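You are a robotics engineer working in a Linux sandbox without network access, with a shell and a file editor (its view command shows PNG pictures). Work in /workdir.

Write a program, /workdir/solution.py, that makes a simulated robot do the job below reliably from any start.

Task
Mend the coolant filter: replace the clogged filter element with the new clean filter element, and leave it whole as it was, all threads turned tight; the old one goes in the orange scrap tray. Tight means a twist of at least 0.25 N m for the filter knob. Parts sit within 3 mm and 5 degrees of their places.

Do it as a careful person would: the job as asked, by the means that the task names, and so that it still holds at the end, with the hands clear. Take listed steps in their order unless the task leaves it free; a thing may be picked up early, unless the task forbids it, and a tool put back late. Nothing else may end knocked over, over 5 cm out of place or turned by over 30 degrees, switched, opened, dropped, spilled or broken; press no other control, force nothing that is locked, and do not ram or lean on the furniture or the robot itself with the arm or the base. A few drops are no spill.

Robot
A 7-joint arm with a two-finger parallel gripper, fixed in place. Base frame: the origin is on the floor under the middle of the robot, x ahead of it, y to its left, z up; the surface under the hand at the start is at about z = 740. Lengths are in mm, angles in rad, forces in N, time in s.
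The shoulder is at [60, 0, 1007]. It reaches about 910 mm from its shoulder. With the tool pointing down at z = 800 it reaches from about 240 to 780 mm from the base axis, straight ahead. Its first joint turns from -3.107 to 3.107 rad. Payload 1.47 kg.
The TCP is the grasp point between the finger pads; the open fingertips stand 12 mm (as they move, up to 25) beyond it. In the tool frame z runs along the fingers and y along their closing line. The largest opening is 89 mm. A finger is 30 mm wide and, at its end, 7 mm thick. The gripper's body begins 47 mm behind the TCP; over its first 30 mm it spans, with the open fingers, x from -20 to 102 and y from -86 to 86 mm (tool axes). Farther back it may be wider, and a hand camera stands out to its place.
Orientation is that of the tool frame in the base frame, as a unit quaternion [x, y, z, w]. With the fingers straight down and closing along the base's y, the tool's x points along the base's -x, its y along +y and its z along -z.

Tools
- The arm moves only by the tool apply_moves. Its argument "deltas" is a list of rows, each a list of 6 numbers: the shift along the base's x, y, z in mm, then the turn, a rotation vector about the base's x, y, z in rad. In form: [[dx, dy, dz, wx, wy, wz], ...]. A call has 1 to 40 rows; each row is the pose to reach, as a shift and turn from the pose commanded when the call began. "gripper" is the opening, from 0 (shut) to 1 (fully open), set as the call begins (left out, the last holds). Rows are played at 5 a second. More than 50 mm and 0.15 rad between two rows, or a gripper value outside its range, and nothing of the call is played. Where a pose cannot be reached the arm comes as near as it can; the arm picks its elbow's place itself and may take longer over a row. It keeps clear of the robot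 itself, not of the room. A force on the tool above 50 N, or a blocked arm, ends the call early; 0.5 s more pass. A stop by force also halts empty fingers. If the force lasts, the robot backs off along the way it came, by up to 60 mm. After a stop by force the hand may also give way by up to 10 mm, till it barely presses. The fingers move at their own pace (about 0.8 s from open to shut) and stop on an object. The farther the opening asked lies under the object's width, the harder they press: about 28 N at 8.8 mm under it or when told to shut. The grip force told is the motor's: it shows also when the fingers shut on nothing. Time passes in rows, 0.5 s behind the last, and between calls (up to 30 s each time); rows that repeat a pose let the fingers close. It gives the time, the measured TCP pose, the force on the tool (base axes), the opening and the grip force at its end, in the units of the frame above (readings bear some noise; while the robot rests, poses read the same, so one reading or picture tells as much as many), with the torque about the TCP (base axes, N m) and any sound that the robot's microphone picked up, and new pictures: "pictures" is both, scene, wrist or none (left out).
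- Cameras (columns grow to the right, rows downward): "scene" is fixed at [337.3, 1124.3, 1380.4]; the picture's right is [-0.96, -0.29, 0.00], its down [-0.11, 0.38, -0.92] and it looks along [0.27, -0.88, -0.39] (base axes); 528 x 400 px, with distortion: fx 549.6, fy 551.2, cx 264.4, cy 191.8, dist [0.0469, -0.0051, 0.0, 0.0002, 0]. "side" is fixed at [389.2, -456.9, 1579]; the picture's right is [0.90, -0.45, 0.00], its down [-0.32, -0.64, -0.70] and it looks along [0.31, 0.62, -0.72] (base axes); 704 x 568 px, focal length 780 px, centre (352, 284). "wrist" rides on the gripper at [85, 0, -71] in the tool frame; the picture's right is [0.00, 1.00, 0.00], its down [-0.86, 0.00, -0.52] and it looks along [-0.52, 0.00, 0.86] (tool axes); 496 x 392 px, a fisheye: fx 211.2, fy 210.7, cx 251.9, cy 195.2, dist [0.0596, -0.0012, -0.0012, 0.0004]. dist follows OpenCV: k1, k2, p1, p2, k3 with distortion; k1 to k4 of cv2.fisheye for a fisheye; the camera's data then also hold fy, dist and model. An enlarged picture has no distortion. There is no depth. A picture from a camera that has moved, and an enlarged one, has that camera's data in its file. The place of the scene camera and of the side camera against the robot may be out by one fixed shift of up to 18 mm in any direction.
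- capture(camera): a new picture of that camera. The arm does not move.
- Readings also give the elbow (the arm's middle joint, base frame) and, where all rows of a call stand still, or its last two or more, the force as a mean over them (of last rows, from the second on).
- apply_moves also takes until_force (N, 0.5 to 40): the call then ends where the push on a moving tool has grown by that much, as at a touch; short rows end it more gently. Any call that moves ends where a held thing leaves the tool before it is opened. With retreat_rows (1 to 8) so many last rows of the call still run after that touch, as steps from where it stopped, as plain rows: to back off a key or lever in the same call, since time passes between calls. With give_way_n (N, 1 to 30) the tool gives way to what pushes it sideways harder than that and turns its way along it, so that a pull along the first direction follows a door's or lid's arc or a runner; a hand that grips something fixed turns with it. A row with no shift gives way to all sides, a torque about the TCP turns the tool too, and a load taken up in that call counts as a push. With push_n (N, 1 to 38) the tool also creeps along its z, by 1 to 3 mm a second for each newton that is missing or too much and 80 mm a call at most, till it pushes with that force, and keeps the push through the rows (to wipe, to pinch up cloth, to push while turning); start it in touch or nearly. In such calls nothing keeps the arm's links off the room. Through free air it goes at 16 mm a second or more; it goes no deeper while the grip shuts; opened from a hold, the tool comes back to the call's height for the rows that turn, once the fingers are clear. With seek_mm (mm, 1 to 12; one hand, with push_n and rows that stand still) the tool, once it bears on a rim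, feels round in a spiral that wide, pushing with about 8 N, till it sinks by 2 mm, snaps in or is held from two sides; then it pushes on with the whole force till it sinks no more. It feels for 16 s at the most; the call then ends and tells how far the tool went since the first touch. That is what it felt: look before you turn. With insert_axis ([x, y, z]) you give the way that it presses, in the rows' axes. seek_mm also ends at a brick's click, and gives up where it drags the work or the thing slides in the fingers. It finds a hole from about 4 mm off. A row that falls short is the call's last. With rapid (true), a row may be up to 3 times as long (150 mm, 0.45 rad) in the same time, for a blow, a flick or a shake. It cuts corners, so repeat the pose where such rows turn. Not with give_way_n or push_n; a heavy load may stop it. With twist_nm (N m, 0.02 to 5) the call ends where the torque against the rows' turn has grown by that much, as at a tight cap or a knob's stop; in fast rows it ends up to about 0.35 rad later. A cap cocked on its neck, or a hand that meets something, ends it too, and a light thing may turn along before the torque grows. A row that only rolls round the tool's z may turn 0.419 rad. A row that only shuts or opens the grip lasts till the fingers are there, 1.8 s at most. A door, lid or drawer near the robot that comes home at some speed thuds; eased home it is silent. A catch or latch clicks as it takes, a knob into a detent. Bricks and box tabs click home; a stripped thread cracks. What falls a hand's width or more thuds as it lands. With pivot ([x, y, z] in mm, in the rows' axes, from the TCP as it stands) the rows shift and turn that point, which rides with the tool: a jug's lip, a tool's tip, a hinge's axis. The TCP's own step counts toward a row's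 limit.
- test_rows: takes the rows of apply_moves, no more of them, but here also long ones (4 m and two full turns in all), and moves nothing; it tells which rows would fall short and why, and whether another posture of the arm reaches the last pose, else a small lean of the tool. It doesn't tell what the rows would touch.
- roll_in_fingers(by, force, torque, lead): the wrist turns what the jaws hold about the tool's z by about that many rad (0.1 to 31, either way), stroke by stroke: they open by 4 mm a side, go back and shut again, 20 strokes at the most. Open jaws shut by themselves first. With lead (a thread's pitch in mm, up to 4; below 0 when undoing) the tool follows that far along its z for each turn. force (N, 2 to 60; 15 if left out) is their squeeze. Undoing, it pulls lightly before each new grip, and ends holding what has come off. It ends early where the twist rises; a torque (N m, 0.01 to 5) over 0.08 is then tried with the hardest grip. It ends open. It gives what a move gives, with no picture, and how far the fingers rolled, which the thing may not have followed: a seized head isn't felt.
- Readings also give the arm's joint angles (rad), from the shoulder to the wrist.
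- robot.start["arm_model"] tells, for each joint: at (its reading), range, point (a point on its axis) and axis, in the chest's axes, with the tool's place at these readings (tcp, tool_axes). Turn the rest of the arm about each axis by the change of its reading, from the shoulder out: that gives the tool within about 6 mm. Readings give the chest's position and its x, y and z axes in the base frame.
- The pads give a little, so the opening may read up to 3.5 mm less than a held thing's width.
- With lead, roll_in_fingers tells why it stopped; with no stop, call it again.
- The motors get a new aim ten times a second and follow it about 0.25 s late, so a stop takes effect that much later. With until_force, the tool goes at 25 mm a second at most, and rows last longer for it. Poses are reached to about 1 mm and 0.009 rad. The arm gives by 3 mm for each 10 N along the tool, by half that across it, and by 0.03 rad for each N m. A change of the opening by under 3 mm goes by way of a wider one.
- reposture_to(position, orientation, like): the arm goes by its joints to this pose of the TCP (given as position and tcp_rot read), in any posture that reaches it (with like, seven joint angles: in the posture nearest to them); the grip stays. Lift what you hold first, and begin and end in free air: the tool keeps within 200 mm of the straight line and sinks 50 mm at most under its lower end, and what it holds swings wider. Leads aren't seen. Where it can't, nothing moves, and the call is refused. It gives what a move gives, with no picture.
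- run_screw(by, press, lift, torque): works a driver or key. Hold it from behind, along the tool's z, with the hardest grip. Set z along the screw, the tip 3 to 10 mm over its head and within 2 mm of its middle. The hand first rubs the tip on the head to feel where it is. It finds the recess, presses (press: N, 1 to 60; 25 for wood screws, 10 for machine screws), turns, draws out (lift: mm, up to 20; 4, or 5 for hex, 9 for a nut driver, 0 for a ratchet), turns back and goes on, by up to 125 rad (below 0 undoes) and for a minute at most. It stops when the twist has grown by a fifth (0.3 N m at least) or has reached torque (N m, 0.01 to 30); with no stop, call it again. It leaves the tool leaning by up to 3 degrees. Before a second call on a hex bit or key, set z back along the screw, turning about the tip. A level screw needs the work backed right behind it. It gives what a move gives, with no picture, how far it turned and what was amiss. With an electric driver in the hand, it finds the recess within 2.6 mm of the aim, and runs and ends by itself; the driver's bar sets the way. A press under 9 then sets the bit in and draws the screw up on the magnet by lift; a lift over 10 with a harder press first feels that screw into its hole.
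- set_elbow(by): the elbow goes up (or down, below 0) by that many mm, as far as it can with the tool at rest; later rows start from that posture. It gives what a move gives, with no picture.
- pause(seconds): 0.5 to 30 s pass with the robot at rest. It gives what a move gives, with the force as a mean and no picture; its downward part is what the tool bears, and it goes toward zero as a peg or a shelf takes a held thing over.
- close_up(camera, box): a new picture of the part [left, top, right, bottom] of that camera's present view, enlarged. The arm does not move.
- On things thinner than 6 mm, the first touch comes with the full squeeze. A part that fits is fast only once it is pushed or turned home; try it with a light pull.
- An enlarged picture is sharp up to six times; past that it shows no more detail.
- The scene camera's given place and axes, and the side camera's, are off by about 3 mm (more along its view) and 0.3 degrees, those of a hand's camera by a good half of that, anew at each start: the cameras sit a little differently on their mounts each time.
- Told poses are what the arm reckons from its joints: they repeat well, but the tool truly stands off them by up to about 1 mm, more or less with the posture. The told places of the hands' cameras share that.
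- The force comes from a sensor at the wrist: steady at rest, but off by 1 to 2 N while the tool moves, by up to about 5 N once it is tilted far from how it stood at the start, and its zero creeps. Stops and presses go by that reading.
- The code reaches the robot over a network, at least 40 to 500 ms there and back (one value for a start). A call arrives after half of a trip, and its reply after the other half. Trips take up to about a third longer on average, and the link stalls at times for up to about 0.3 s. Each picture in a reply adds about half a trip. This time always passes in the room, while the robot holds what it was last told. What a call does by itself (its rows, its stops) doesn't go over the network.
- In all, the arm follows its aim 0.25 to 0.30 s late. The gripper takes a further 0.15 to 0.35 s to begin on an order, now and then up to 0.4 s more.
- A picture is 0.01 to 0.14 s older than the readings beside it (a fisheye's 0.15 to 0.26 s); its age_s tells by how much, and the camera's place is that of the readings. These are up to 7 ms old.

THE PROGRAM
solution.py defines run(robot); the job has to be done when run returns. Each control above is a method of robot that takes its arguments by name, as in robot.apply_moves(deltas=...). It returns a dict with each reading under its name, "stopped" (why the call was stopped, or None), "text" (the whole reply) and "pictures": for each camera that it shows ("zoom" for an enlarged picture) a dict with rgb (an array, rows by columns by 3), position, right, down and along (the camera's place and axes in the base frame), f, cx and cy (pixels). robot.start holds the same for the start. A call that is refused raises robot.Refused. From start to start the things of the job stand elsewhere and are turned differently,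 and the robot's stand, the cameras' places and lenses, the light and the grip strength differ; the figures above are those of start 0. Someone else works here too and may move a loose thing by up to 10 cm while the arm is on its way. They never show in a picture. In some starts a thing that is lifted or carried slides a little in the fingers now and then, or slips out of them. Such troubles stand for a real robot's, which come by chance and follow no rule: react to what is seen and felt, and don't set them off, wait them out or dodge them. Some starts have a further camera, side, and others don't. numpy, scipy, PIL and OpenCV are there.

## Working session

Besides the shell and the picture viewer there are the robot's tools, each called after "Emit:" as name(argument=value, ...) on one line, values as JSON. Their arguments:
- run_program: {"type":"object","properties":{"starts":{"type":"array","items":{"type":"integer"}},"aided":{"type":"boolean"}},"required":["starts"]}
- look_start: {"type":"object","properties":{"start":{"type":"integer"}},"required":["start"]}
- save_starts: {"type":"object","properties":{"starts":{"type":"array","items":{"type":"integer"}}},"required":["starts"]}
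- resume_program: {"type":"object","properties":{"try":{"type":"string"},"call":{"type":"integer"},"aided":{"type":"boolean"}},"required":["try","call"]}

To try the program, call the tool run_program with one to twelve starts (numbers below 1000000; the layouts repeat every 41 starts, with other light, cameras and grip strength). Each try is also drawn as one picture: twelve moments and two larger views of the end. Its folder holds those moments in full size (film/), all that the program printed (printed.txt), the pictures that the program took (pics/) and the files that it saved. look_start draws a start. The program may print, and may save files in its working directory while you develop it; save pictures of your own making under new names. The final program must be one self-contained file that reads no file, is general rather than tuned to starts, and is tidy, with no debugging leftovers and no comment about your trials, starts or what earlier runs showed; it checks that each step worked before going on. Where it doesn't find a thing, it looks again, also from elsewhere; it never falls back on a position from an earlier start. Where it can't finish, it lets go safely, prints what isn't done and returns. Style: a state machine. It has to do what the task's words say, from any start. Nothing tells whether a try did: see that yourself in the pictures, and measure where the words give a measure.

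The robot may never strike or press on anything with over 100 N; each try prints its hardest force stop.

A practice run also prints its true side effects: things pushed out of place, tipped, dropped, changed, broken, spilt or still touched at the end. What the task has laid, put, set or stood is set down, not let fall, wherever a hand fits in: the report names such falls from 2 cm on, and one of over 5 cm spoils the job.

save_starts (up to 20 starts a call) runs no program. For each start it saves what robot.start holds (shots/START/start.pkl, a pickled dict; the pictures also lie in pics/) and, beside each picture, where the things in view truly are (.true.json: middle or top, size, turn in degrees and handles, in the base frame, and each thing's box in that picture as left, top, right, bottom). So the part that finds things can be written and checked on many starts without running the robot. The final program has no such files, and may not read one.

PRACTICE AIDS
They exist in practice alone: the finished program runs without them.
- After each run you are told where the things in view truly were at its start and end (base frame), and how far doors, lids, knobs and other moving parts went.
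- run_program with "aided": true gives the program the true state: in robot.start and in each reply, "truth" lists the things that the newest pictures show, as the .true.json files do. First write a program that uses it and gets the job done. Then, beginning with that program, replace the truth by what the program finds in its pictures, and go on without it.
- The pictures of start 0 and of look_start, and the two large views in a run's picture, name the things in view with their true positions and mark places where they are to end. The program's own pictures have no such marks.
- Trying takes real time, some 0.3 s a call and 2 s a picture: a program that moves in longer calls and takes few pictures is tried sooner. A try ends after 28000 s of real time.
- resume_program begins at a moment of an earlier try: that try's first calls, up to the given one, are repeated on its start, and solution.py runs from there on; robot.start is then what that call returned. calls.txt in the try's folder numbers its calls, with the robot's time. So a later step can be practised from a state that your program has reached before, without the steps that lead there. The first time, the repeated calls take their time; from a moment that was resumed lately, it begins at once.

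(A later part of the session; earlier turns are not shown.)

```bash
cd /workdir && cat src/c_vision.py
```

```text
# -------------------------------------------------------------------- vision

Fit = namedtuple("Fit", "pose support colour")


def finger_reach(width):
    """How far the fingertips stand beyond the TCP at this opening."""
    return np.interp(width, [0, 20, 37, 56, 70, 89], [25, 25, 24, 21.5, 18.5, 12])


class View:
    """A picture with its camera (axes: right, down, along) and the hand that shows in it."""

    def __init__(self, picture, camera, tool, width, bench_colour=None):
        self.rgb = np.asarray(picture["rgb"], np.float32)
        self.size = np.array(self.rgb.shape[1::-1])
        self.focal = np.array([picture["f"], picture.get("fy", picture["f"])])
        self.centre = np.array([picture["cx"], picture["cy"]]) - 0.5
        self.fisheye = picture["dist"] if picture.get("model") == "fisheye" else None
        self.camera, self.tool, self.width = camera, tool, width
        self.bench_colour = bench_colour

    def project(self, points):
        local = self.camera.local(points)
        if self.fisheye is None:
            return local[..., :2] / np.maximum(local[..., 2:], 1.0) * self.focal + self.centre
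        off_axis = np.arctan2(np.hypot(local[..., :1], local[..., 1:2]), local[..., 2:])
        bent = off_axis * np.polyval([*self.fisheye[::-1], 1.0], off_axis ** 2)
        return unit(local[..., :2]) * bent * self.focal + self.centre

    def scale_at(self, point):
        """Pixels to a millimetre."""
        return self.focal[0] / np.linalg.norm(point - self.camera.p)

    def shows(self, points):
        """Which points are in the picture and not behind the hand."""
        pixels = self.project(points)
        shown = ((pixels > 3) & (pixels < self.size - 4)).all(-1)
        shown &= unit(self.camera.local(points))[..., 2] > 0.45
        eye = self.tool.local(self.camera.p)
        ray = self.tool.local(points) - eye + 1e-9
        gap, tip = self.width / 2, finger_reach(self.width)
        boxes = [((-16, gap + 0.3, tip - 46), (16, gap + 9, tip + 1)),
                 ((-13, gap + 2, -60), (13, gap + 15, tip - 6)),
                 ((-18, gap + 1, -90), (18, 95, tip - 36)),
                 ((-30, 0, -150), (27, 60, -45))]
        for (low, high), side in product(boxes, ([1, 1, 1], [1, -1, 1])):
            a, b = (np.multiply(low, side) - eye) / ray, (np.multiply(high, side) - eye) / ray
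            enter, leave = np.minimum(a, b).max(-1), np.maximum(a, b).min(-1)
            shown &= ~((enter < leave) & (enter < 1) & (leave > 0))
        return shown

    def sample(self, image, pixels):
        index = np.clip(np.rint(pixels).astype(int), 0, self.size - 1)
        return image[index[..., 1], index[..., 0]]

    @cached_property
    def tones(self):
        """The picture, smoothed and with its dark parts spread out."""
        return np.log(cv2.GaussianBlur(self.rgb, (0, 0), 0.8) + 40.0)

    @cached_property
    def colours(self):
        """Warmth (red over blue) and lightness as logarithms; both are zero on the bench."""
        ratio = np.log((cv2.GaussianBlur(self.rgb, (0, 0), 1.0) + 4.0) / (self.bench_colour + 4.0))
        return ratio[..., 0] - ratio[..., 2], ratio.mean(-1)

    def edge_maps(self, slack):
        """For eight directions: how clearly an edge runs across it within slack pixels."""
        tones = cv2.GaussianBlur(self.tones, (0, 0), 0.8)
        dx, dy = (cv2.Sobel(tones, cv2.CV_32F, *order, scale=1 / 8) for order in ((1, 0), (0, 1)))
        xx, yy, xy = (dx * dx).sum(-1), (dy * dy).sum(-1), (dx * dy).sum(-1)
        direction = 0.5 * np.arctan2(2 * xy, xx - yy)
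        strength = np.sqrt(xx + yy)
        strength /= 0.012 + cv2.dilate(strength, np.ones((5, 5), np.uint8))
        window = cv2.getStructuringElement(cv2.MORPH_ELLIPSE, (2 * int(slack) + 1,) * 2)
        maps = [strength * np.cos(direction - k * np.pi / 8) ** 16 for k in range(8)]
        return np.array([cv2.GaussianBlur(cv2.dilate(m, window), (0, 0), 0.3 + slack / 2) for m in maps])

    def lines(self, shape, pose):
        """The shape's visible lines: own points, their pixels, and normals in the picture."""
        points, tangents = shape.lines(pose.local(self.camera.p))
        shown = self.shows(pose.apply(points))
        points, tangents = points[shown], tangents[shown]
        pixels = self.project(pose.apply(points))
        along = unit(self.project(pose.apply(points + 0.1 * tangents)) - pixels)
        return points, pixels, along[:, ::-1] * [1, -1]

    def match(self, shape, pose, reach):
        """Pair the shape's lines with edges up to reach pixels away.

        Gives own points, the edges' pixels, the normals, and how clear each edge is (0 to 1).
        """
        points, pixels, normals = self.lines(shape, pose)
        if not len(points):
            return points, pixels, normals, np.zeros(0)
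        across = np.arange(-int(2 * reach) - 3, int(2 * reach) + 4) / 2
        spots = (pixels[:, None, None] + across[:, None, None] * normals[:, None, None]
                 + np.arange(-2, 3)[:, None] * (normals[:, ::-1] * [1, -1])[:, None, None])
        strips = cv2.remap(self.tones, spots.reshape(len(points), -1, 2).astype(np.float32), None,
                           cv2.INTER_LINEAR, borderMode=cv2.BORDER_REPLICATE)
        strips = strips.reshape(*spots.shape[:3], 3).mean(2)
        slope = np.linalg.norm(strips[:, 2:] - strips[:, :-2], axis=-1)
        before, middle, after = slope[:, :-2], slope[:, 1:-1], slope[:, 2:]
        peak = np.where((middle >= before) & (middle > after), middle, 0.0)
        best = np.argmax(np.sqrt(peak) * np.exp(-0.5 * (across[2:-2] / reach) ** 2), 1)
        before, middle, after, peak = (a[np.arange(len(best)), best] for a in (before, middle, after, peak))
        fraction = np.clip((after - before) / (2 * (2 * middle - before - after) + 1e-9), -1, 1)
        offset = across[2:-2][best] + fraction / 2
        return points, pixels + offset[:, None] * normals, normals, ramp(peak, 0.008, 0.035)


def refine(views, shape, guess, slack, axes=np.eye(3)):
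    """Draw a pose onto the edges; slack is its freedom in shift and turn along the given axes."""
    change = np.zeros(6)
    pose = guess
    for reach in (6, 4, 3, 2, 2, 1.5):
        matrix = np.diag(1 / np.square(slack))
        pull = -matrix @ change
        for view in views:
            points, found, normals, clarity = view.match(shape, pose, reach)
            placed = pose.apply(points)
            pixels = view.project(placed)
            miss = ((found - pixels) * normals).sum(1)
            motions = [*axes.T, *(np.cross(axis, placed - pose.p) for axis in axes.T)]
            slopes = np.array([((view.project(placed + 1e-3 * m) - pixels) * normals).sum(1) / 1e-3
                               for m in motions])
            weight = 0.3 * clarity / (1 + (miss / (0.4 * reach)) ** 2)
            matrix = matrix + (slopes * weight) @ slopes.T
            pull = pull + slopes @ (weight * miss)
        change += np.linalg.solve(matrix, pull)
        pose = Pose(guess.p + axes @ change[:3], turn(axes @ change[3:]) @ guess.R)
    return pose


def colour_probes(view, shape, pose):
    """Visible points on the shape and just beside its outline, with weights that compare them."""
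    inside = pose.apply(shape.surface(pose.local(view.camera.p)))
    angles = np.arange(24) * np.pi / 12
    across = turn(swing(Z, unit(view.camera.p - pose.p)))
    outward = np.cos(angles)[:, None] * across[:, 0] + np.sin(angles)[:, None] * across[:, 1]
    vertices = pose.apply(shape.vertices[::2])
    outside = vertices[np.argmax(unit(vertices - view.camera.p) @ outward.T, 0)] + 3.5 * outward
    inside, outside = inside[view.shows(inside)], outside[view.shows(outside)]
    weights = [np.full(len(points), sign / max(len(points), 8)) for points, sign in ((inside, 1), (outside, -0.6))]
    return np.concatenate([inside, outside]), np.concatenate(weights)


def assess(view, part, pose):
    """How well the edges and the colours of a picture bear out a pose."""
    _, pixels, _ = view.lines(part.shape, pose)
    _, found, _, clarity = view.match(part.shape, pose, 3)
    support = clarity @ ramp(np.linalg.norm(found - pixels, axis=1), 1.8, 0.8)
    in_all = len(part.shape.lines(pose.local(view.camera.p))[0])
    probes, weights = colour_probes(view, part.shape, pose)
    colours = (view.sample(channel, view.project(probes)) for channel in view.colours)
    return Fit(pose, support / max(len(pixels), 0.7 * in_all), part.looks(*colours) @ weights)


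def search(view, part, guesses, offsets, step, slack, axes=np.eye(3), keep=5):
    """Try each guess at each offset (step mm apart), refine the best few, and give the best fit."""
    edges = view.edge_maps(max(1.5, 0.55 * step * view.scale_at(guesses[0].p)))
    likeness = part.looks(*view.colours)
    ranked = []
    for guess in guesses:
        points, _, normals = view.lines(part.shape, guess)
        if len(points) < 25:
            continue
        chosen = np.linspace(0, len(points) - 1, 70).astype(int)
        direction = np.rint(heading_of(normals[chosen].T) * 8 / np.pi).astype(int) % 8
        pixels = view.project(guess.apply(points[chosen]) + offsets[:, None])
        index = np.clip(np.rint(pixels).astype(int), 0, view.size - 1)
        probes, weights = colour_probes(view, part.shape, guess)
        score = edges[direction, index[..., 1], index[..., 0]].mean(1)
        score += 0.4 * view.sample(likeness, view.project(probes + offsets[:, None])) @ weights
        for _ in range(keep if len(guesses) < keep else 2):
            best = np.argmax(score)
            ranked.append((score[best], guess.shifted(offsets[best])))
            score[np.linalg.norm(offsets - offsets[best], axis=1) < 1.8 * step] = -1.0
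    ranked.sort(key=lambda entry: -entry[0])
    fits = [assess(view, part, refine([view], part.shape, pose, slack, axes)) for _, pose in ranked[:keep]]
    return max(fits, key=merit, default=Fit(guesses[0], 0.0, 0.0))


def merit(fit):
    return fit.support + 0.4 * fit.colour


def convincing(fit):
    return fit.support > 0.5 and fit.colour > 0.2 and merit(fit) > 0.75


def attitudes(shape, tilt, headings):
    """Axes of a shape that leans by tilt from upright, toward so many headings."""
    if not 0 < tilt < np.pi:
        return [turn(tilt * Y) @ spin for spin in shape.spins()]
    two_lobes_down = turn(np.pi * Z)
    return [turn(Z * 2 * np.pi * k / headings) @ turn(tilt * Y) @ two_lobes_down for k in range(headings)]


def recognise(view, part, spot):
    """Fit a part that shows near spot, whichever way it stands, lies or leans."""
    eye, shape = view.camera.p, part.shape

    def in_sight(floor, R):
        return Pose(eye + (spot - eye) * (floor + shape.depth(R) - eye[2]) / (spot[2] - eye[2]), R)

    slack = [6, 6, 6, 0.1, 0.1, 0.3]
    guesses = [in_sight(part.seat, R) for R in shape.spins()]
    guesses += [in_sight(BENCH_Z, R) for tilt in (0, np.pi / 2, np.pi) for R in attitudes(shape, tilt, 36)]
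    fit = search(view, part, guesses, grid([30, 30, 0], 2.5), 2.5, slack, keep=8)
    if fit.support < 0.65:
        guesses = [in_sight(floor, R) for floor in (BENCH_Z, SEAT_Z + 50) for tilt in np.radians(range(15, 180, 15))
                   for R in attitudes(shape, tilt, round(24 * np.sin(tilt)))]
        offsets = grid([21, 21, 0], 3.5) @ turn(swing(Z, eye - spot)).T
        fit = max(fit, search(view, part, guesses, offsets, 3.5, [30, 30, 30, 0.3, 0.3, 0.3], keep=10), key=merit)
    return fit


# ------------------------------------------------------------ the bench's map

CELL = 4.0
MAP_X, MAP_Y = np.meshgrid(np.arange(160.0, 1100.0, CELL), np.arange(-640.0, 760.0, CELL), indexing="ij")


def map_points(z):
    return np.stack([MAP_X, MAP_Y, np.full_like(MAP_X, z)], -1)


def map_value(layer, points):
    row = np.clip(np.rint((points[..., 0] - MAP_X[0, 0]) / CELL).astype(int), 0, layer.shape[0] - 1)
    column = np.clip(np.rint((points[..., 1] - MAP_Y[0, 0]) / CELL).astype(int), 0, layer.shape[1] - 1)
    return layer[row, column]


def from_above(view, z, load=None):
    """A picture laid on the level z: its colours, and which cells show past the hand and its load."""
    points = map_points(z)
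    pixels = view.project(points)
    shown = view.shows(points)
    if load is not None:
        cover = np.zeros(view.rgb.shape[:2], np.uint8)
        cv2.fillConvexPoly(cover, cv2.convexHull(np.rint(view.project(load)).astype(np.int32)), 1)
        shown &= view.sample(cv2.dilate(cover, np.ones((9, 9), np.uint8)), pixels) == 0
    return [view.sample(channel, pixels) for channel in view.colours], shown


def beyond_bench(view):
    """Cells that belong to something large which is not the bench: the leaflet, walls, the floor."""
    colours, shown = from_above(view, BENCH_Z)
    bench = ndimage.binary_opening(looks_like_bench(*colours) & shown, iterations=3)
    square = np.ones((int(180 / CELL),) * 2, np.uint8)
    return cv2.morphologyEx((~bench).astype(np.uint8), cv2.MORPH_OPEN, square) > 0


def likely_spots(view, part, count=4):
    """Places where a blob of the part's colour and size shows, the likeliest first."""
    z = BENCH_Z + part.shape.height / 2
    colours, shown = from_above(view, z)
    likeness = part.looks(*colours) * shown
    size = part.shape.radius / CELL
    blobs = ndimage.gaussian_filter(likeness, 0.6 * size) - 0.8 * ndimage.gaussian_filter(likeness, 2 * size)
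    points, eye = map_points(z), view.camera.p
    blobs[map_value(beyond_bench(view), eye + (points - eye) * (BENCH_Z - eye[2]) / (z - eye[2]))] *= 0.4
    peaks = (blobs == ndimage.maximum_filter(blobs, int(4 * size))) & (blobs > 0.1)
    return points[peaks][np.argsort(-blobs[peaks])[:count]]


def fit_tray(view, load=None):
    """The pose of the tray's floor, or None if too little of the tray shows."""
    colours, shown = from_above(view, TRAY_RIM_Z, load)
    evidence = ((2 * looks_orange(*colours) - 1) * shown).astype(np.float32)
    stencil = grid([100, 100, 0], CELL)
    side = round(np.sqrt(len(stencil)))
    best, tray = 0.35, None
    for yaw in np.radians(range(0, 180, 5)):
        inside = (np.abs((stencil @ turn(yaw * Z))[:, :2]) < TRAY_SIZE / 2).all(1).reshape(side, side)
        score = cv2.filter2D(evidence, -1, (inside / inside.sum()).astype(np.float32))
        if score.max() > best:
            cell = np.unravel_index(score.argmax(), score.shape)
            best, tray = score.max(), Pose([MAP_X[cell], MAP_Y[cell], TRAY_FLOOR_Z], turn(yaw * Z))
    return tray


def port_heading(view, stud):
    """The heading of the line through the two red port caps of the filter's head."""
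    points = map_points(BENCH_Z + 20)
    points = points[level_distance(points, stud) < 80]
    red, green, _ = view.sample(view.rgb, view.project(points)).T
    return np.angle(np.exp(2j * heading_of((points - stud).T))[red > 1.9 * green + 10].sum()) / 2


def box_distance(points, half_sizes):
    outside = np.abs(points) - half_sizes
    return np.linalg.norm(np.maximum(outside, 0), axis=-1) + np.minimum(outside.max(-1), 0)


def cylinder_distance(points, radius, half_height):
    return box_distance(np.stack([level_distance(points, 0 * Z), points[..., 2]], -1), [radius, half_height])


class Bench:
    """What stands where."""

    def __init__(self, parts):
        self.parts = parts
        self.head = None        # on the bench under the stud, with x along the ports
        self.tray = None
        self.margin = None      # map of the distance to the leaflet and to the bench's edges
        self.taken = []         # places that turned out not to be free

    def outline(self, view):
        beyond = beyond_bench(view)
        self.margin = CELL * (ndimage.distance_transform_edt(~beyond) - ndimage.distance_transform_edt(beyond))

    def clearance(self, points, ignore=None):
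        """The distance from points to the nearest thing that stands on the bench."""
        local = self.head.local(points)
        leaflet = map_value(self.margin, points) + 0.45 * local[..., 2]
        distances = [box_distance(local, [76, 50, 9]), box_distance(local, [46, 41, 42]),
                     box_distance(local, [70, 11, 32]), cylinder_distance(local, 7, STUD_TIP_Z - BENCH_Z),
                     np.where(points[..., 0] > self.head.p[0] + 60, leaflet, np.inf)]
        if self.tray is not None:
            wall = np.abs(box_distance(self.tray.local(points)[..., :2], TRAY_SIZE / 2 - 2))
            distances.append(box_distance(np.stack([wall, local[..., 2]], -1), [3, TRAY_RIM_Z - BENCH_Z]))
        for part in self.parts:
            if part is not ignore and part.pose is not None:
                distances.append(cylinder_distance(part.pose.local(points), part.shape.radius, part.shape.height / 2))
        return np.min(distances, 0)

    def free_places(self, part, near, count=12):
        """Roomy places on the bare bench, those close to near first."""
        points = map_points(BENCH_Z + 20)[::5, ::5].reshape(-1, 3)
        radius = level_distance(points, 0 * Z)
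        points = points[(radius > 440) & (radius < 710) & (map_value(self.margin, points) > 90)]
        room = self.clearance(points, part)
        if self.tray is not None:
            room = np.minimum(room, box_distance(self.tray.local(points)[:, :2], TRAY_SIZE / 2))
        for place in self.taken:
            room = np.minimum(room, level_distance(points, place) - 20)
        cost = level_distance(points, near) + 8 * np.maximum(85 - room, 0)
        return points[np.argsort(cost)[:count]]

    def on_stud(self, part):
        return level_distance(part.pose.p, self.head.p) < 8 and angle_between(part.pose.axis, Z) < 0.25

    def seated(self, part):
        foot = part.foot(part.pose)
        return (level_distance(part.pose.p, self.head.p) < 2.8 and abs(foot[2] - part.seat) < 2.0
                and angle_between(part.pose.axis, Z) < np.radians(4))

    def in_tray(self, part):
        inside = np.abs(self.tray.local(part.pose.p)[:2]) < TRAY_SIZE / 2 - 15
        return inside.all() and part.lowest(part.pose) < TRAY_FLOOR_Z + 5
```

```bash
cd /workdir && cat src/d_arm.py src/e_hand.py
```

```text
# ------------------------------------------------------------ arm and camera

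FULL_OPENING = 89.0


def tool_axes(yaw, tilt=0.0):
    """Tool axes with a level closing line; tilt swings the fingers toward yaw, and the camera up."""
    return pointing_down(yaw) @ turn(tilt * Y)


def hand_balls(width):
    """Balls (x, y, z, radius in the tool frame) that cover the hand and its camera."""
    gap, tip = width / 2, finger_reach(width)
    half = [(x, gap + 4, tip - 4, 4.5) for x in (-11, 0, 11)]
    half += [(x, gap + 7, tip - back, 7.5) for x in (-8, 8) for back in (14, 28, 42)]
    half += [(0, gap + 16, tip - 58, 16), (0, gap + 28, -72, 16), (0, 25, -72, 27), (0, 15, -110, 36)]
    middle = [(0, 0, -72, 27), (0, 0, -160, 52), (0, 0, -225, 55), (-47, 0, -100, 26),
              (60, 0, -100, 14), (91, 0, -80, 21)]
    return np.concatenate([half, np.multiply(half, [1, -1, 1, 1]), middle])


class Arm:
    """Moves the tool to poses in the base frame, and keeps track of the commanded one."""

    def __init__(self, robot):
        self.robot = robot
        model = robot.start["arm_model"]
        shoulder, elbow, wrist = np.array(model["point"])[[0, 3, 4]]
        self.shoulder = shoulder + robot.start["chest position"]
        self.stretch = np.linalg.norm(elbow - shoulder) + np.linalg.norm(wrist - elbow)
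        self.wrist_in_tool = np.array(model["tool_axes"]) @ (wrist - model["tcp"])
        self.take_over(robot.start)

    @property
    def width(self):
        return self.reading["width"]

    @property
    def measured(self):
        return Pose(self.reading["position"], Rotation.from_quat(self.reading["tcp_rot"]).as_matrix())

    def take_over(self, reading):
        """Go on from a reading after the robot has moved by itself."""
        self.reading = reading
        self.pose = self.measured
        self.rests = 1

    def azimuth(self, point):
        return heading_of(point - self.shoulder)

    def wrist(self, pose):
        inward = turn(swing(-Z, pose.axis)) @ unit(at_height(self.shoulder - pose.p, 0))
        return pose.p + self.wrist_in_tool[2] * pose.axis + np.hypot(*self.wrist_in_tool[:2]) * inward

    def reaches(self, pose):
        return 0.38 < np.linalg.norm(self.wrist(pose) - self.shoulder) / self.stretch < 0.99

    def lean_and_roll(self, pose, near=0.0):
        """A pose's lean from straight down, and about where it puts the last joint."""
        lean = swing(-Z, pose.axis)
        roll = self.azimuth(pose.p) - heading_of(turn(-lean) @ pose.R[:, 0])
        return lean, near + wrap(roll - near)

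    def path(self, target, speed):
        """Rows along a straight line, eased at both ends, that keep the last joint within its range."""
        lean0, roll0 = self.lean_and_roll(self.pose, self.reading["joint angles"][6])
        lean1, roll1 = self.lean_and_roll(target)
        yaw0, yaw1 = self.azimuth(self.pose.p) - roll0, self.azimuth(target.p) - roll1
        shift = target.p - self.pose.p
        rows = max(np.linalg.norm(shift) / (speed / 5), np.hypot(yaw1 - yaw0, np.linalg.norm(lean1 - lean0)) / 0.125)
        steps = [0.35, 0.65, *[1.0] * int(rows - 1), 0.65, 0.35] if rows > 1 else [1.0]
        return [Pose(self.pose.p + s * shift,
                     turn(lean0 + s * (lean1 - lean0)) @ pointing_down(yaw0 + s * (yaw1 - yaw0)))
                for s in np.cumsum(steps) / np.sum(steps)]

    def play(self, poses, **options):
        """Play poses as rows, in as many calls as they need; False if they were cut short."""
        while poses:
            turns = [turn_vector(pose.R @ self.pose.R.T) for pose in poses[:40]]
            count = next((k for k, w in enumerate(turns) if np.linalg.norm(w) > 2.9), len(turns))
            played, poses = poses[:count], poses[count:]
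            rows = [np.r_[pose.p - self.pose.p, w].tolist() for pose, w in zip(played, turns)]
            self.reading = self.robot.apply_moves(deltas=rows, **options)
            if self.reading["stopped"] and "until_force" in options:
                way = unit(played[-1].p - self.pose.p)
                nearest = min(played, key=lambda pose: np.linalg.norm(pose.p - self.measured.p))
                self.pose = nearest.shifted(way * (way @ (self.measured.p - nearest.p)))
            elif self.reading["stopped"] or "push_n" in options:
                self.take_over(self.reading)
            else:
                self.pose = played[-1]
            if self.reading["stopped"]:
                return False
        return True

    def move(self, target, speed=200.0, width=None):
        """Move through free air."""
        options = {} if width is None else {"gripper": min(width / FULL_OPENING, 1.0)}
        if not self.play(self.path(target, speed) + [target], **options):
            raise Setback(f"a move was stopped: {self.reading['stopped']}")
        shift, twist = self.measured.p - target.p, turn_vector(self.measured.R @ target.R.T)
        if np.linalg.norm(shift) > 5 or np.linalg.norm(twist) > 0.06:
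            self.take_over(self.reading)
            raise Setback("the arm fell short of a pose")
        self.rests += 1
        trust = max(1 / self.rests, 0.15)
        self.pose = Pose(target.p + trust * shift, turn(trust * twist) @ target.R)

    def feel(self, target, speed, force):
        """Move until the tool meets something; True if it did."""
        return not self.play(self.path(target, speed) + [target], until_force=force)

    def grip(self, width):
        self.play([self.pose] * 2, gripper=float(np.clip(width / FULL_OPENING, 0, 1)))

    def roll(self, by, torque):
        """Turn a threaded part stroke by stroke; gives the reason why it stopped."""
        self.take_over(self.robot.roll_in_fingers(by=by, force=20, torque=torque,
                                                  lead=float(np.sign(by)) * THREAD_PITCH))
        return self.reading["stopped"] or ""


class HandCamera:
    """Takes pictures, and places them with the camera's true seat on the hand."""

    def __init__(self, robot, arm):
        self.robot, self.arm = robot, arm
        self.lens = robot.start["pictures"]["wrist"]
        tool = Pose(robot.start["position"], np.transpose(robot.start["arm_model"]["tool_axes"]))
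        self.mount = tool.inverse() @ self.told_pose(self.lens)
        self.mount_error = np.zeros(3)
        self.bench_colour = None

    @staticmethod
    def told_pose(picture):
        return Pose(picture["position"], np.transpose([picture["right"], picture["down"], picture["along"]]))

    def view(self, picture, tool=None):
        if tool is None:
            told = self.told_pose(picture) @ self.mount.inverse()
            aim = self.arm.pose
            tool = Pose((told.p + aim.p) / 2, turn(turn_vector(told.R @ aim.R.T) / 2) @ aim.R)
        return View(picture, tool @ self.mount.shifted(self.mount_error), tool, self.arm.width, self.bench_colour)

    def wide(self):
        view = self.view(self.robot.capture(camera="wrist")["pictures"]["wrist"])
        if self.bench_colour is None:
            below = at_height(view.camera.p, BENCH_Z) + grid([120, 350, 0], 10)
            self.bench_colour = np.median(view.sample(view.rgb, view.project(below[view.shows(below)])), 0)
            view.bench_colour = self.bench_colour
        return view

    def close_up(self, point, radius):
        """An enlarged picture of a ball round point."""
        whole = self.view(self.lens, self.arm.pose)
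        half = np.clip(radius * whole.scale_at(point), 36, 110)
        middle = np.clip(whole.project(point), half, whole.size - half)
        box = np.rint(np.r_[middle - half, middle + half]).astype(int).tolist()
        return self.view(self.robot.close_up(camera="wrist", box=box)["pictures"]["zoom"])

    def looking_down_from(self, eye):
        """The tool pose that puts the camera at eye, looking straight down."""
        R = tool_axes(self.arm.azimuth(eye), angle_between(self.mount.axis, Z))
        return Pose(eye - R @ self.mount.p, R)


# ------------------------------------------------------------------ handling

LOOKOUTS = np.array([(490, 40, 1250), (620, -170, 1160), (620, 260, 1160), (380, -200, 1200), (380, 300, 1200)], float)
STAND_OFF = 60.0                    # the tool looks at a part from this far behind its grasp
USUAL_ROLL = -np.pi / 2             # of the last joint, wherever there is room for it
TILT_RANGE = np.radians([-46, 61])  # of the tool, low over the bench


def lean_of(grip):
    """The tilt of the tool at which a part that is held like this stands upright."""
    return np.arctan2(grip.axis[0], -grip.axis[2])


class Hand:
    """Finds, takes, carries and sets down parts."""

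    def __init__(self, arm, camera, bench):
        self.arm, self.camera, self.bench = arm, camera, bench
        self.held = None
        self.grip = None    # pose of the held part in the tool frame

    # ---- moving

    def load(self, tool):
        return None if self.held is None else (tool @ self.grip).apply(self.held.shape.vertices)

    def check_load(self):
        if self.held is not None and self.arm.width < 2 * self.held.shape.radius - 8:
            part, self.held = self.held, None
            raise Setback(f"the {part.name} slipped out of the fingers")

    def overhead(self, tool):
        """The pose above tool at which the hand and its load pass over everything."""
        balls = hand_balls(FULL_OPENING / 2)
        rise = STUD_TIP_Z + 30 - (tool.apply(balls[:, :3])[:, 2] - balls[:, 3]).min()
        if self.held is not None:
            rise = max(rise, STUD_TIP_Z + 13 - self.load(tool)[:, 2].min())
        return tool.shifted(Z * max(rise, 0.0))

    def move(self, target, width=None):
        self.arm.move(target, 200.0 if self.held is None else 130.0, width)
        self.check_load()

    def feel(self, target, speed, force):
        """Move until something is met twice at the same place; True if so."""
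        last = None
        for _ in range(8):
            met = self.arm.feel(target, speed, force)
            self.check_load()
            if not met:
                return False
            if last is not None and np.linalg.norm(self.arm.pose.p - last) < 1.0:
                break
            last = self.arm.pose.p
        return True

    def travel(self, target, width=None):
        """Go to target, over the top of things unless it is close by."""
        here = self.arm.pose
        if level_distance(here.p, target.p) > 12 or np.linalg.norm(turn_vector(here.R @ target.R.T)) > 0.35:
            if self.overhead(here).p[2] > here.p[2] + 2:
                self.move(self.overhead(here))
            if self.overhead(target).p[2] > target.p[2] + 2:
                self.move(self.overhead(target), width)
        self.move(target, width)

    def over_stud(self, z, roll=USUAL_ROLL):
        stud = self.bench.head.p
        return Pose(at_height(stud, z), tool_axes(self.arm.azimuth(stud) - roll))

    # ---- planning

    @staticmethod
    def opening_for(part):
        return 2 * part.shape.radius + 22

    def awkwardness(self, tool, part):
        """The cost of working at a pose: high where the hand has little room, endless out of reach."""
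        balls = hand_balls(self.opening_for(part))
        behind = tool.shifted(-STAND_OFF * tool.axis)
        roll = self.arm.lean_and_roll(tool)[1]
        centres = tool.apply(balls[:, :3])
        bulky = balls[:, 3] > 10
        if (abs(roll) > 2.6 or (centres[:, 2] - balls[:, 3])[bulky].min() < BENCH_Z + 5
                or not all(self.arm.reaches(pose) for pose in (tool, behind, self.overhead(behind).shifted(20 * Z)))):
            return np.inf
        centres, radii = np.vstack([centres, self.arm.wrist(tool)]), np.r_[balls[:, 3], 60]
        way = np.array([0 * Z, (behind.p - tool.p) / 2, behind.p - tool.p, behind.p - tool.p + 40 * Z, 30 * Z])
        room = (self.bench.clearance(centres + way[:, None], part) - radii).min()
        return 0.02 * max(15 - room, 0) + 0.5 * max(4 - room, 0) + 0.03 * abs(roll - USUAL_ROLL)

    def grasp(self, part, R):
        """The tool pose with axes R that takes the part between the pads."""
        pose, shape = part.pose, part.shape
        along = shape.height / 2 - part.grip_depth - 10
        if not shape.lobed:
            along *= -R[:, 2] @ pose.axis
        tool = Pose(pose.p + along * pose.axis - 10 * R[:, 2], R)
        corners = tool.apply(np.array([(x, 0, finger_reach(2 * shape.radius - 4)) for x in (-15, 15)]))
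        return tool.shifted(Z * max(max(part.lowest(pose), BENCH_Z) + 2.5 - corners[:, 2].min(), 0))

    def plan_grasp(self, part, any_way_up=False):
        """The tool axes for taking a part; they leave it as near to upright in the hand as there is room for."""
        pose = part.pose
        if self.bench.on_stud(part):
            return self.over_stud(0).R
        if abs(pose.axis[2]) > np.cos(0.2):
            yaws = heading_of(pose.R[:, 0]) + np.radians(range(0, 360, 36 if part.shape.lobed else 15))
        else:
            yaws = heading_of(pose.axis) + np.array([0, np.pi])

        def cost(choice):
            tool = self.grasp(part, tool_axes(*choice))
            lean = 0.0 if any_way_up else lean_of(tool.inverse() @ pose)
            return lean ** 2 + 0.7 * choice[1] ** 2 + 0.2 * (choice[1] != 0) + self.awkwardness(tool, part)

        best = min(product(yaws, np.radians([0, 10, 20, 30, 40, 47, 54, -10, -20, -30, -40])), key=cost)
        if np.isinf(cost(best)):
            raise Impossible(f"the {part.name} is out of reach")
        return tool_axes(*best)

    def placing(self, R, place, floor):
        """The tool pose near axes R that rests the held part on floor, squarely on an end or on its side."""
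        axis = R @ self.grip.axis
        square = Z * np.sign(axis[2]) if abs(axis[2]) > 0.7 else unit(at_height(axis, 0))
        return self.held.resting(place, floor, turn(swing(axis, square)) @ R @ self.grip.R) @ self.grip.inverse()

    def plan_placing(self, places, floor, any_way_up=False):
        """The tool axes and the place for setting the held part down.

        It is stood upright if this grip allows; else it is laid with its foot away from the robot,
        so that the next grip can stand it up.
        """
        lean = lean_of(self.grip)
        lying = not (any_way_up or TILT_RANGE[0] < lean < TILT_RANGE[1])
        tilt = wrap(lean, np.pi / 2) if any_way_up else lean - lying * np.sign(lean) * np.pi / 2

        def cost(choice):
            rank, yaw = choice
            tool = self.placing(tool_axes(yaw, tilt), places[rank], floor)
            askew = wrap(heading_of(-(tool @ self.grip).axis) - self.arm.azimuth(tool.p))
            return 0.005 * rank + lying * askew ** 2 + self.awkwardness(tool, self.held)

        best = min(product(range(len(places)), np.radians(range(0, 360, 20))), key=cost)
        if np.isinf(cost(best)):
            raise Setback(f"no way to set the {self.held.name} down")
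        return tool_axes(best[1], tilt), places[best[0]]

    # ---- looking

    def look_out(self, eye):
        """A wide picture from high above the bench."""
        self.travel(self.camera.looking_down_from(eye), None if self.held else FULL_OPENING)
        view = self.camera.wide()
        self.bench.tray = fit_tray(view, self.load(view.tool)) or self.bench.tray
        return view

    def spot(self, part, view):
        """Look closely at the likely blobs of a wide picture; True if one of them is the part."""
        fits = []
        for spot in likely_spots(view, part):
            fits.append(recognise(self.camera.close_up(spot, 85), part, spot))
            if convincing(fits[-1]) and fits[-1].support > 0.65:
                break
        best = max(filter(convincing, fits), key=merit, default=None)
        part.pose = best and best.pose
        return best is not None

    def find(self, part):
        if not any(self.spot(part, self.look_out(eye)) for eye in LOOKOUTS):
            raise Impossible(f"the {part.name} is nowhere to be seen")

    def look_at(self, part):
        """Measure a part near its last known pose; it is lost if it isn't there."""
        pose, shape = part.pose, part.shape
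        view = self.camera.close_up(pose.p, shape.height / 2 + 35)
        turns = shape.spins()
        if pose.axis[2] < np.cos(0.2):
            turns += [turn(np.pi * Y) @ spin for spin in turns]
        fit = search(view, part, [Pose(pose.p, pose.R @ R) for R in turns], grid([10, 10, 4], 2), 2,
                     [5, 5, 5, 0.05, 0.05, 0.3])
        part.pose = fit.pose if convincing(fit) else None
        return convincing(fit)

    def locate(self, part, any_way_up=False):
        """Bring the open hand behind the part and measure it; gives the tool axes for taking it."""
        for _ in range(5):
            if part.pose is None:
                self.find(part)
            expected, R = part.pose, self.plan_grasp(part, any_way_up)
            self.travel(self.grasp(part, R).shifted(-STAND_OFF * R[:, 2]), self.opening_for(part))
            if (self.look_at(part) and np.linalg.norm(part.pose.p - expected.p) < 12
                    and angle_between(part.pose.axis, expected.axis) < 0.12):
                return R
        raise Setback(f"the {part.name} is not where it seemed to be")

    def look_in_hand(self):
        """Measure how the held part sits between the pads, where it may have slid and tipped."""
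        part, grip = self.held, self.grip
        view = self.camera.close_up((self.arm.pose @ grip).p, part.shape.height / 2 + 28)
        tool = view.tool
        slack = [5, 1, 5, 0.02, 0.1, 0.2]
        for span, tips, spins in ((6, [0, -0.05, 0.05], 1), (20, np.arange(-0.9, 0.91, 0.06), 4)):
            guesses = [tool @ Pose(grip.p, turn(tip * Y) @ grip.R @ spin)
                       for tip in tips for spin in part.shape.spins(spins)]
            fit = search(view, part, guesses, grid([span, 0, span], 1.5) @ tool.R.T, 1.5, slack, tool.R)
            if convincing(fit) and fit.support > 0.7:
                break
        if not convincing(fit):
            raise Setback(f"cannot make out the {part.name} in the fingers")
        self.grip = tool.inverse() @ fit.pose

    # ---- taking and setting down

    def close_on(self, part):
        self.arm.grip(2 * part.shape.radius - 14)
        if abs(self.arm.width - 2 * part.shape.radius + 1) > 5:
            part.pose = None
            raise Setback(f"the fingers missed the {part.name}")
        self.held, self.grip, part.pose = part, self.arm.pose.inverse() @ part.pose, None

    def take(self, part, R):
        """Grip a part that has just been located, and lift it clear."""
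        behind = self.grasp(part, R).shifted(-STAND_OFF * R[:, 2])
        self.move(behind.shifted(15 * R[:, 2]))
        blocked = self.feel(self.grasp(part, R), 25, 6)
        if blocked or not self.look_at(part) or np.linalg.norm(self.grasp(part, R).p - self.arm.pose.p) > 6:
            part.pose = None
            self.move(behind)
            raise Setback(f"the {part.name} is not between the fingers")
        if np.linalg.norm(self.grasp(part, R).p - self.arm.pose.p) > 1:
            self.move(self.grasp(part, R))
        self.close_on(part)
        self.lift()

    def lift(self):
        """Raise the held part, gently for as long as it may catch on something."""
        here, top = self.arm.pose, self.overhead(self.arm.pose)
        at_filter = level_distance((here @ self.grip).p, self.bench.head.p) < 50
        if self.feel(top if at_filter else here.shifted(10 * Z), 25, 18):
            raise Setback(f"the {self.held.name} is caught")
        if not at_filter:
            self.move(top)
        self.look_in_hand()

    def release(self):
        """Open the fingers, draw back, and see how the part stands."""
        part, self.held = self.held, None
        part.pose = self.arm.pose @ self.grip
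        self.arm.grip(self.opening_for(part))
        self.arm.move(self.arm.pose.shifted(-STAND_OFF * self.arm.pose.axis), 80.0)
        self.look_at(part)

    def lower(self, R, place, floor):
        """Lower the held part from above place until it bears on floor, and let go."""
        self.move(self.placing(R, place, floor).shifted(40 * Z))
        self.look_in_hand()
        down = self.placing(R, place, floor)
        met = self.feel(down.shifted(5 * Z), 25, 5) or self.feel(down.shifted(-12 * Z), 8, 3)
        if not met or self.arm.pose.p[2] > down.p[2] + 3:
            self.look_in_hand()
            if not met or self.held.lowest(self.arm.pose @ self.grip) > floor + 3:
                self.bench.taken.append(place)
                raise Setback(f"the {self.held.name} did not come to rest where it should")
        self.release()

    def set_aside(self, near):
        """Set the held part down on a free place of the bench."""
        for _ in range(4):
            R, place = self.plan_placing(self.bench.free_places(self.held, near), BENCH_Z)
            self.travel(self.overhead(self.placing(R, place, BENCH_Z)))
            view = self.camera.wide()
            colours, shown = from_above(view, BENCH_Z, self.load(view.tool))
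            patch = shown & (level_distance(map_points(0), place) < self.held.shape.radius + 20)
            bare = (np.abs(colours[0]) < 0.3) & (colours[1] > -1.1)
            if (patch & ~bare).sum() * CELL ** 2 < 400:
                return self.lower(R, place, BENCH_Z)
            self.bench.taken.append(place)
            self.look_in_hand()
        raise Setback("no free place on the bench")

    def set_in_tray(self):
        for _ in range(5):
            if self.bench.tray is None and not any(self.look_out(eye) and self.bench.tray for eye in LOOKOUTS):
                raise Impossible("the scrap tray is nowhere to be seen")
            R, place = self.plan_placing([self.bench.tray.p], TRAY_FLOOR_Z, any_way_up=True)
            down = self.placing(R, place, TRAY_FLOOR_Z)
            for stop in (self.overhead(down), down.shifted(45 * Z)):
                self.travel(stop)
                view = self.camera.wide()
                self.bench.tray = fit_tray(view, self.load(view.tool))
                if self.bench.tray is None or level_distance(self.bench.tray.p, place) > 14:
                    break
            else:
                return self.lower(R, place, TRAY_FLOOR_Z)
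        raise Setback("the scrap tray is not where it seemed to be")

    def holds_squarely(self):
        """Whether the held part sits well enough in the fingers to go on the stud."""
        top = self.grip.p + self.grip.axis * self.held.shape.height / 2
        sunk = top[2] + self.held.grip_depth
        return angle_between(self.grip.axis, -Z) < 0.21 and abs(top[0]) < 8 and -6 < sunk < 12

    def on_axis(self, foot_z, roll=USUAL_ROLL):
        """The tool pose that holds the part upright on the stud's axis."""
        return self.placing(self.over_stud(0, roll).R, self.bench.head.p, foot_z)

    def thread_on(self, narrows, roll=USUAL_ROLL):
        """Lower the held part over the stud, slowly at the heights of its foot where the way narrows.

        The last of these is where it has to come to bear.
        """
        self.travel(self.overhead(self.on_axis(STUD_TIP_Z + 13, roll)))
        self.look_in_hand()
        self.move(self.on_axis(STUD_TIP_Z + 7, roll))
        nudges = [0 * Z, 0 * Z] + [1.2 * turn(k * np.pi / 3 * Z) @ X for k in (0, 3, 1, 4, 2, 5)]
        for attempt, nudge in enumerate(nudges):
            if attempt:
                self.feel(self.arm.pose.shifted(4 * Z), 15, 18)
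                self.feel(self.on_axis(self.foot_height(), roll).shifted(nudge), 10, 12)
            stages = [(z + above, speed) for z in narrows for above, speed in ((4, 25), (-4, 8))]
            stages[-1] = (narrows[-1] - 8, 6)
            met = any(self.feel(self.on_axis(z, roll).shifted(nudge), speed, 5)
                      for z, speed in stages if z < self.foot_height() - 1)
            self.look_in_hand()
            if met and self.foot_height() < narrows[-1] + 1.3:
                return
        raise Setback(f"the {self.held.name} does not go down over the stud")

    def foot_height(self):
        return self.held.foot(self.arm.pose @ self.grip)[2]
```

```bash
cd /workdir && cat src/f_job.py dev.py dv.py
```

```text
# ------------------------------------------------------------- state machine

class State(Enum):
    SURVEY = "find the filter, the clean element and the tray"
    MEASURE = "measure where the stud is"
    UNSCREW_KNOB = "unscrew the knob and set it aside"
    REMOVE_BOWL = "lift off the bowl"
    SCRAP_ELEMENT = "put the clogged element in the scrap tray"
    FIT_ELEMENT = "fit the clean element"
    FIT_BOWL = "put the bowl back"
    START_KNOB = "start the knob on its thread"
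    TIGHTEN_KNOB = "turn the knob tight"
    INSPECT = "look the work over"
    RECOVER = "get clear after a setback"
    GIVE_UP = "let go safely"
    DONE = "done"


STEPS = list(State)[:list(State).index(State.RECOVER)]
TRIES_PER_STEP = 7


class Job:
    """Each state is a method that checks its own result and returns the next state."""

    def __init__(self, robot):
        self.robot = robot
        self.knob = Part("knob", KNOB, looks_black, SEAT_Z + BOWL.height, -3.0)
        self.bowl = Part("bowl", BOWL, looks_blue, SEAT_Z, 10.0)
        self.clogged = Part("clogged element", ELEMENT, looks_brown, SEAT_Z, 10.0)
        self.clean = Part("clean element", ELEMENT, looks_white, SEAT_Z, 10.0)
        self.bench = Bench([self.knob, self.bowl, self.clogged, self.clean])
        self.arm = Arm(robot)
        self.camera = HandCamera(robot, self.arm)
        self.hand = Hand(self.arm, self.camera, self.bench)
        self.step = State.SURVEY
        self.setbacks = Counter()

    def run(self):
        state = State.SURVEY
        while state is not State.DONE:
            if state in STEPS:
                self.step = state
            try:
                state = getattr(self, state.name.lower())()
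            except (Setback, self.robot.Refused) as trouble:
                print(f"Setback while trying to {state.value}: {trouble}")
                self.setbacks[self.step] += 1
                state = State.RECOVER if self.setbacks[self.step] < TRIES_PER_STEP else State.GIVE_UP
            except Impossible as trouble:
                print(f"Cannot {state.value}: {trouble}")
                state = State.GIVE_UP

    # ---- taking the filter apart

    def survey(self):
        for eye in LOOKOUTS:
            view = self.hand.look_out(eye)
            if self.bench.margin is None:
                self.bench.outline(view)
            if self.bowl.pose is None and self.hand.spot(self.bowl, view):
                stud = at_height(self.bowl.pose.p, BENCH_Z)
                self.bench.head = Pose(stud, turn(port_heading(view, stud) * Z))
            if self.clean.pose is None:
                self.hand.spot(self.clean, view)
            if self.bowl.pose and self.clean.pose and self.bench.tray:
                return State.MEASURE
        raise Impossible("one of them is nowhere to be seen")

    def measure(self):
        """Look at the bowl from all round: that tells both its axis and how the camera sits on the hand."""
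        top = self.knob.seat
        equations, sightings = [], []
        for roll in (2.4, 0.8, -0.8, -2.4, USUAL_ROLL):
            self.hand.travel(self.hand.over_stud(top + 70, roll), FULL_OPENING)
            if not self.hand.look_at(self.bowl):
                self.step = State.SURVEY
                raise Setback("the bowl is not where it seemed to be")
            equations.append(np.c_[X, Y, -self.arm.pose.R])
            sightings.append(self.bowl.pose.apply(Z * BOWL.height / 2) - top * Z)
        solution = np.linalg.lstsq(np.vstack(equations), np.concatenate(sightings), rcond=None)[0]
        self.bench.head = Pose(at_height(solution, BENCH_Z), self.bench.head.R)
        self.camera.mount_error += solution[2:]
        for part in (self.knob, self.bowl, self.clogged):
            part.pose = part.resting(self.bench.head.p, part.seat)
        return State.UNSCREW_KNOB

    def unscrew_knob(self):
        hand, knob = self.hand, self.knob
        for _ in range(8):
            if hand.held is not None:
                hand.lift()
                hand.set_aside(self.bench.head.p)
            if knob.pose is None or self.bench.on_stud(knob):
                hand.locate(knob)
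            if not self.bench.on_stud(knob):
                self.clear_away(knob)
                return State.REMOVE_BOWL
            self.straddle_knob()
            grip = self.arm.pose.inverse() @ knob.pose
            if "come off" in self.arm.roll(-31, 1.0):
                hand.held, hand.grip, knob.pose = knob, grip, None
            else:
                knob.pose = self.arm.pose @ grip
        raise Setback("the knob does not come off")

    def remove_bowl(self):
        self.clear_away(self.bowl)
        return State.SCRAP_ELEMENT

    def scrap_element(self):
        hand, part = self.hand, self.clogged
        if hand.held is None:
            hand.take(part, hand.locate(part, any_way_up=True))
        hand.set_in_tray()
        if part.pose is None or not self.bench.in_tray(part):
            raise Setback("the clogged element is not in the tray")
        return State.FIT_ELEMENT if not self.bench.on_stud(self.knob) else State.INSPECT

    # ---- putting it together

    def fit_element(self):
        self.fit(self.clean, [STUD_TIP_Z, STUD_TIP_Z - 30, SEAT_Z])
        return State.FIT_BOWL

    def fit_bowl(self):
        self.fit(self.bowl, [SEAT_Z + ELEMENT.height, SEAT_Z + 13, SEAT_Z + 6, SEAT_Z])
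        return State.START_KNOB

    def start_knob(self):
        """Set the knob on the stud, give it most of a turn under a light push, and try it with a pull."""
        hand, arm = self.hand, self.arm
        self.hold_squarely(self.knob)
        hand.thread_on([STUD_TIP_Z - 2], roll=-2.5)
        stud = Pose(self.bench.head.p)
        start = stud.inverse() @ arm.pose
        arm.play([arm.pose] * 3, push_n=5)
        for _ in range(2):
            start = stud.inverse() @ arm.pose
            turning = [Pose(stud.p, turn(-angle * Z)) @ start for angle in np.linspace(0, 2.5, 20)[1:]]
            if not arm.play(turning, push_n=5, twist_nm=0.2):
                raise Setback("the knob binds on the stud")
        hand.check_load()
        if not arm.feel(arm.pose.shifted(7 * Z), 5, 11):
            raise Setback("the knob's thread has not caught")
        hand.release()
        return State.TIGHTEN_KNOB

    def tighten_knob(self):
        hand, knob = self.hand, self.knob
        tight = False
        for _ in range(8):
            hand.locate(knob)
            if not self.bench.on_stud(knob):
                self.step = State.START_KNOB
                raise Setback("the knob has left the stud")
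            if tight and self.bench.seated(knob):
                return State.INSPECT
            self.straddle_knob()
            grip = self.arm.pose.inverse() @ knob.pose
            tight = "torque asked" in self.arm.roll(31, TIGHTENING_TORQUE)
            knob.pose = self.arm.pose @ grip
        raise Setback("the knob does not turn tight on the bowl")

    def inspect(self):
        self.hand.find(self.clogged)
        if not self.bench.in_tray(self.clogged):
            self.step = State.SCRAP_ELEMENT
            raise Setback("the clogged element is no longer in the tray")
        print("Done: the clean element is in, the knob is tight, the clogged element is in the tray.")
        return State.DONE

    # ---- when a step fails

    def recover(self):
        hand, arm = self.hand, self.arm
        arm.play([arm.pose] * 3)
        try:
            hand.check_load()
        except Setback as loss:
            print(f"Noticed that {loss}")
        if hand.held is None:
            if arm.width < 60:
                arm.grip(arm.width + 30)
            hand.feel(hand.overhead(arm.pose), 25, 15)
        else:
            hand.lift()
        return self.step

    def give_up(self):
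        print("Not done: " + "; ".join(step.value for step in STEPS[STEPS.index(self.step):]))
        return State.DONE

    # ---- shared by several states

    def straddle_knob(self):
        """Bring the open fingers round the knob, with the tool on the stud's axis."""
        z = self.knob.pose.p[2] + KNOB.height / 2 - self.knob.grip_depth
        self.hand.move(self.hand.over_stud(z + 30))
        if self.hand.feel(self.hand.over_stud(z), 25, 6):
            raise Setback("the fingers do not get round the knob")

    def clear_away(self, part):
        """See to it that a part is on the bench, well away from the filter."""
        hand = self.hand
        for _ in range(3):
            if hand.held is None:
                if part.pose is None:
                    hand.find(part)
                if level_distance(part.pose.p, self.bench.head.p) > 75:
                    return
                hand.take(part, hand.locate(part))
            hand.set_aside(self.bench.head.p)
        raise Setback(f"the {part.name} is still at the filter")

    def hold_squarely(self, part):
        """Take a part, and set it down for a new grip until it hangs straight in the fingers."""
        hand = self.hand
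        for _ in range(6):
            if hand.held is None:
                hand.take(part, hand.locate(part))
            if hand.holds_squarely():
                return
            hand.set_aside(540 * unit(at_height(self.arm.pose.p, 0)))
        raise Setback(f"cannot get a straight grip on the {part.name}")

    def fit(self, part, narrows):
        hand = self.hand
        if hand.held is None and (part.pose is None or self.bench.on_stud(part)):
            hand.locate(part)
            if self.bench.seated(part):
                return
        self.hold_squarely(part)
        hand.thread_on(narrows)
        hand.release()
        if part.pose is None or not self.bench.seated(part):
            raise Setback(f"the {part.name} is not on its seat")


def run(robot):
    Job(robot).run()


# ===== development log (not part of the final program)
import pickle as _pk, time as _tm, traceback as _tb
np.set_printoptions(precision=2, suppress=True, linewidth=220)
_NAMES={'knob':'filter knob','bowl':'filter bowl','clogged element':'clogged filter element','clean element':'clean filter element'}
class _Spy:
    def __init__(s,r): s.r=r; s.start=r.start; s.Refused=r.Refused; s.n=0; s.truth={}; s.t=0
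    def __getattr__(s,name):
        def f(**k):
            r=getattr(s.r,name)(**k); s.n+=1
            for t in r.get('truth',[]): s.truth[t['name']]=t
            if 'position' in r:
                s.t=r['time']
                o={a:(round(b,2) if isinstance(b,float) else b) for a,b in k.items() if a!='deltas'}
                known=('time','position','tcp_rot','force','mean force','moment','width','grasp_force','joint angles','elbow','joints allow','chest')
                extra=[l for l in r['text'].split('\n') if not l.startswith(known)]
                extra=[e.replace("the force on the tool changed by as much as was asked; the commanded pose now lies on the row's line, as far along as the tool got",'TOUCH') for e in extra]
                print(f"   [{s.n}] t={r['time']} {name if name!='apply_moves' else len(k['deltas'])} {o or ''} p={r['position']} F={r['force']} M={r['moment']} w={r['width']} g={r['grasp_force']} q7={r['joint angles'][6]}",*extra)
            return r
        return f
_LOG=[]
def _install(spy):
    g=globals(); s0=search; t0=fit_tray
    def s1(view,part,guesses,offsets,*a,**k):
        c=_tm.process_time(); fit=s0(view,part,guesses,offsets,*a,**k); t=spy.truth.get(_NAMES[part.name])
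        gp=view.tool.inverse()@fit.pose
        print(f"  FIT [{spy.n}] {part.name} n={len(guesses)} p={fit.pose.p} ax={fit.pose.axis} tilt={np.degrees(angle_between(fit.pose.axis,Z)):.1f} sup={fit.support:.2f} col={fit.colour:.2f} intool={gp.p} lean={np.degrees(lean_of(gp)):.1f}",
              f"err={fit.pose.p-t['centre']} ttilt={t['tilt']}" if t else '', f"{_tm.process_time()-c:.1f}s")
        _LOG.append(dict(call=spy.n,part=part.name,p=fit.pose.p,R=fit.pose.R,sup=fit.support,col=fit.colour,truth=t,view=view._id,guess=(guesses[0].p,guesses[0].R)))
        return fit
    def t1(view,load=None):
        p=t0(view,load); t=spy.truth.get('orange scrap tray')
        print('  TRAY',p and (p.p,round(np.degrees(heading_of(p.R[:,0])))),t and (t['top'],t['yaw'])); return p
    g['search']=s1; g['fit_tray']=t1
    v0=HandCamera.view
    def v1(self,picture,tool=None):
        v=v0(self,picture,tool)
        if tool is None:
            v._id=len(_VIEWS); P=lambda x:(x.p,x.R)
            _VIEWS.append(dict(call=spy.n,pic={k:b for k,b in picture.items() if k!='rgb'},camera=P(v.camera),tool=P(v.tool),aim=P(self.arm.pose),measured=P(self.arm.measured),mount=P(self.mount),merr=self.mount_error.copy(),width=v.width,bench=self.bench_colour,truth=dict(spy.truth),sum=int(np.asarray(picture['rgb']).sum())))
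        return v
    HandCamera.view=v1
    for st in State:
        if st is State.DONE: continue
        def mk(f,st):
            def w(self):
                print(f'== {st.name} t={spy.t} call={spy.n}'); r=f(self)
                if st is State.MEASURE: print('  HEAD',self.bench.head.p,np.degrees(heading_of(self.bench.head.R[:,0])),'mount',self.camera.mount_error)
                return r
            return w
        setattr(Job,st.name.lower(),mk(getattr(Job,st.name.lower()),st))
_VIEWS=[]
def _hook(job,spy): pass
def run(robot):
    spy=_Spy(robot); _install(spy)
    try:
        job=Job(spy); _hook(job,spy); job.run()
    except Exception: print(_tb.format_exc())
    finally: _pk.dump((_VIEWS,_LOG),open('log.pkl','wb'))
    print('\n'*3+' '*2600+'\nEND',job.step.name,{k.name:v for k,v in job.setbacks.items()})
import json,glob,numpy as np,cv2
from PIL import Image
src=''.join(open(f).read() for f in sorted(glob.glob('/workdir/src/[a-c]_*.py')))
exec(src)
def campose(d): return Pose(d['position'],Rotation.from_matrix(np.array([d['right'],d['down'],d['along']]).T).as_matrix())
MOUNT=Pose([85.2,0.2,-70.1],Rotation.from_matrix(np.array([[0,1,0],[-0.8553,0,-0.5181],[-0.5181,0,0.8553]]).T).as_matrix())
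def load(png,width=89,corr=None):
    d=json.load(open(png[:-4]+'.json')); d['rgb']=np.array(Image.open(png).convert('RGB'))
    c=campose(d); tool=c@MOUNT.inverse()
    return View(d,c if corr is None else c@corr,tool,width,np.array([165,135,100.]))
def draw(view,items,S=2):
    im=cv2.resize((255*(view.rgb/255)**0.7).astype(np.uint8),None,fx=S,fy=S,interpolation=cv2.INTER_CUBIC)
    for shape,pose in items:
        _,px,_=view.lines(shape,pose)
        for u in px: cv2.circle(im,tuple(np.rint(((u+0.5)*S-0.5)*16).astype(int)),22,(0,255,0),-1,cv2.LINE_AA,4)
    return im
def sheet(ims,out,cols):
    h=max(i.shape[0] for i in ims);w=max(i.shape[1] for i in ims)
    M=np.zeros((h*((len(ims)+cols-1)//cols),w*cols,3),np.uint8)
    for k,i in enumerate(ims): M[k//cols*h:k//cols*h+i.shape[0],k%cols*w:k%cols*w+i.shape[1]]=i
    Image.fromarray(M).save(out)
knob=Part('knob',KNOB,looks_black,-3); bowl=Part('bowl',BOWL,looks_blue,10); new=Part('new',ELEMENT,looks_white,10); old=Part('old',ELEMENT,looks_brown,10)
np.set_printoptions(precision=2,suppress=True,linewidth=200)
def crop(view,items,size=500):
    im=draw(view,items,3); px=np.concatenate([view.project(p.apply(s.vertices)) for s,p in items])*3
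    c=(px.min(0)+px.max(0))/2; h=int((px.max(0)-px.min(0)).max()*1.15)
    return cv2.resize(cv2.getRectSubPix(im,(h,h),tuple(c)),(size,size),interpolation=cv2.INTER_AREA)
```

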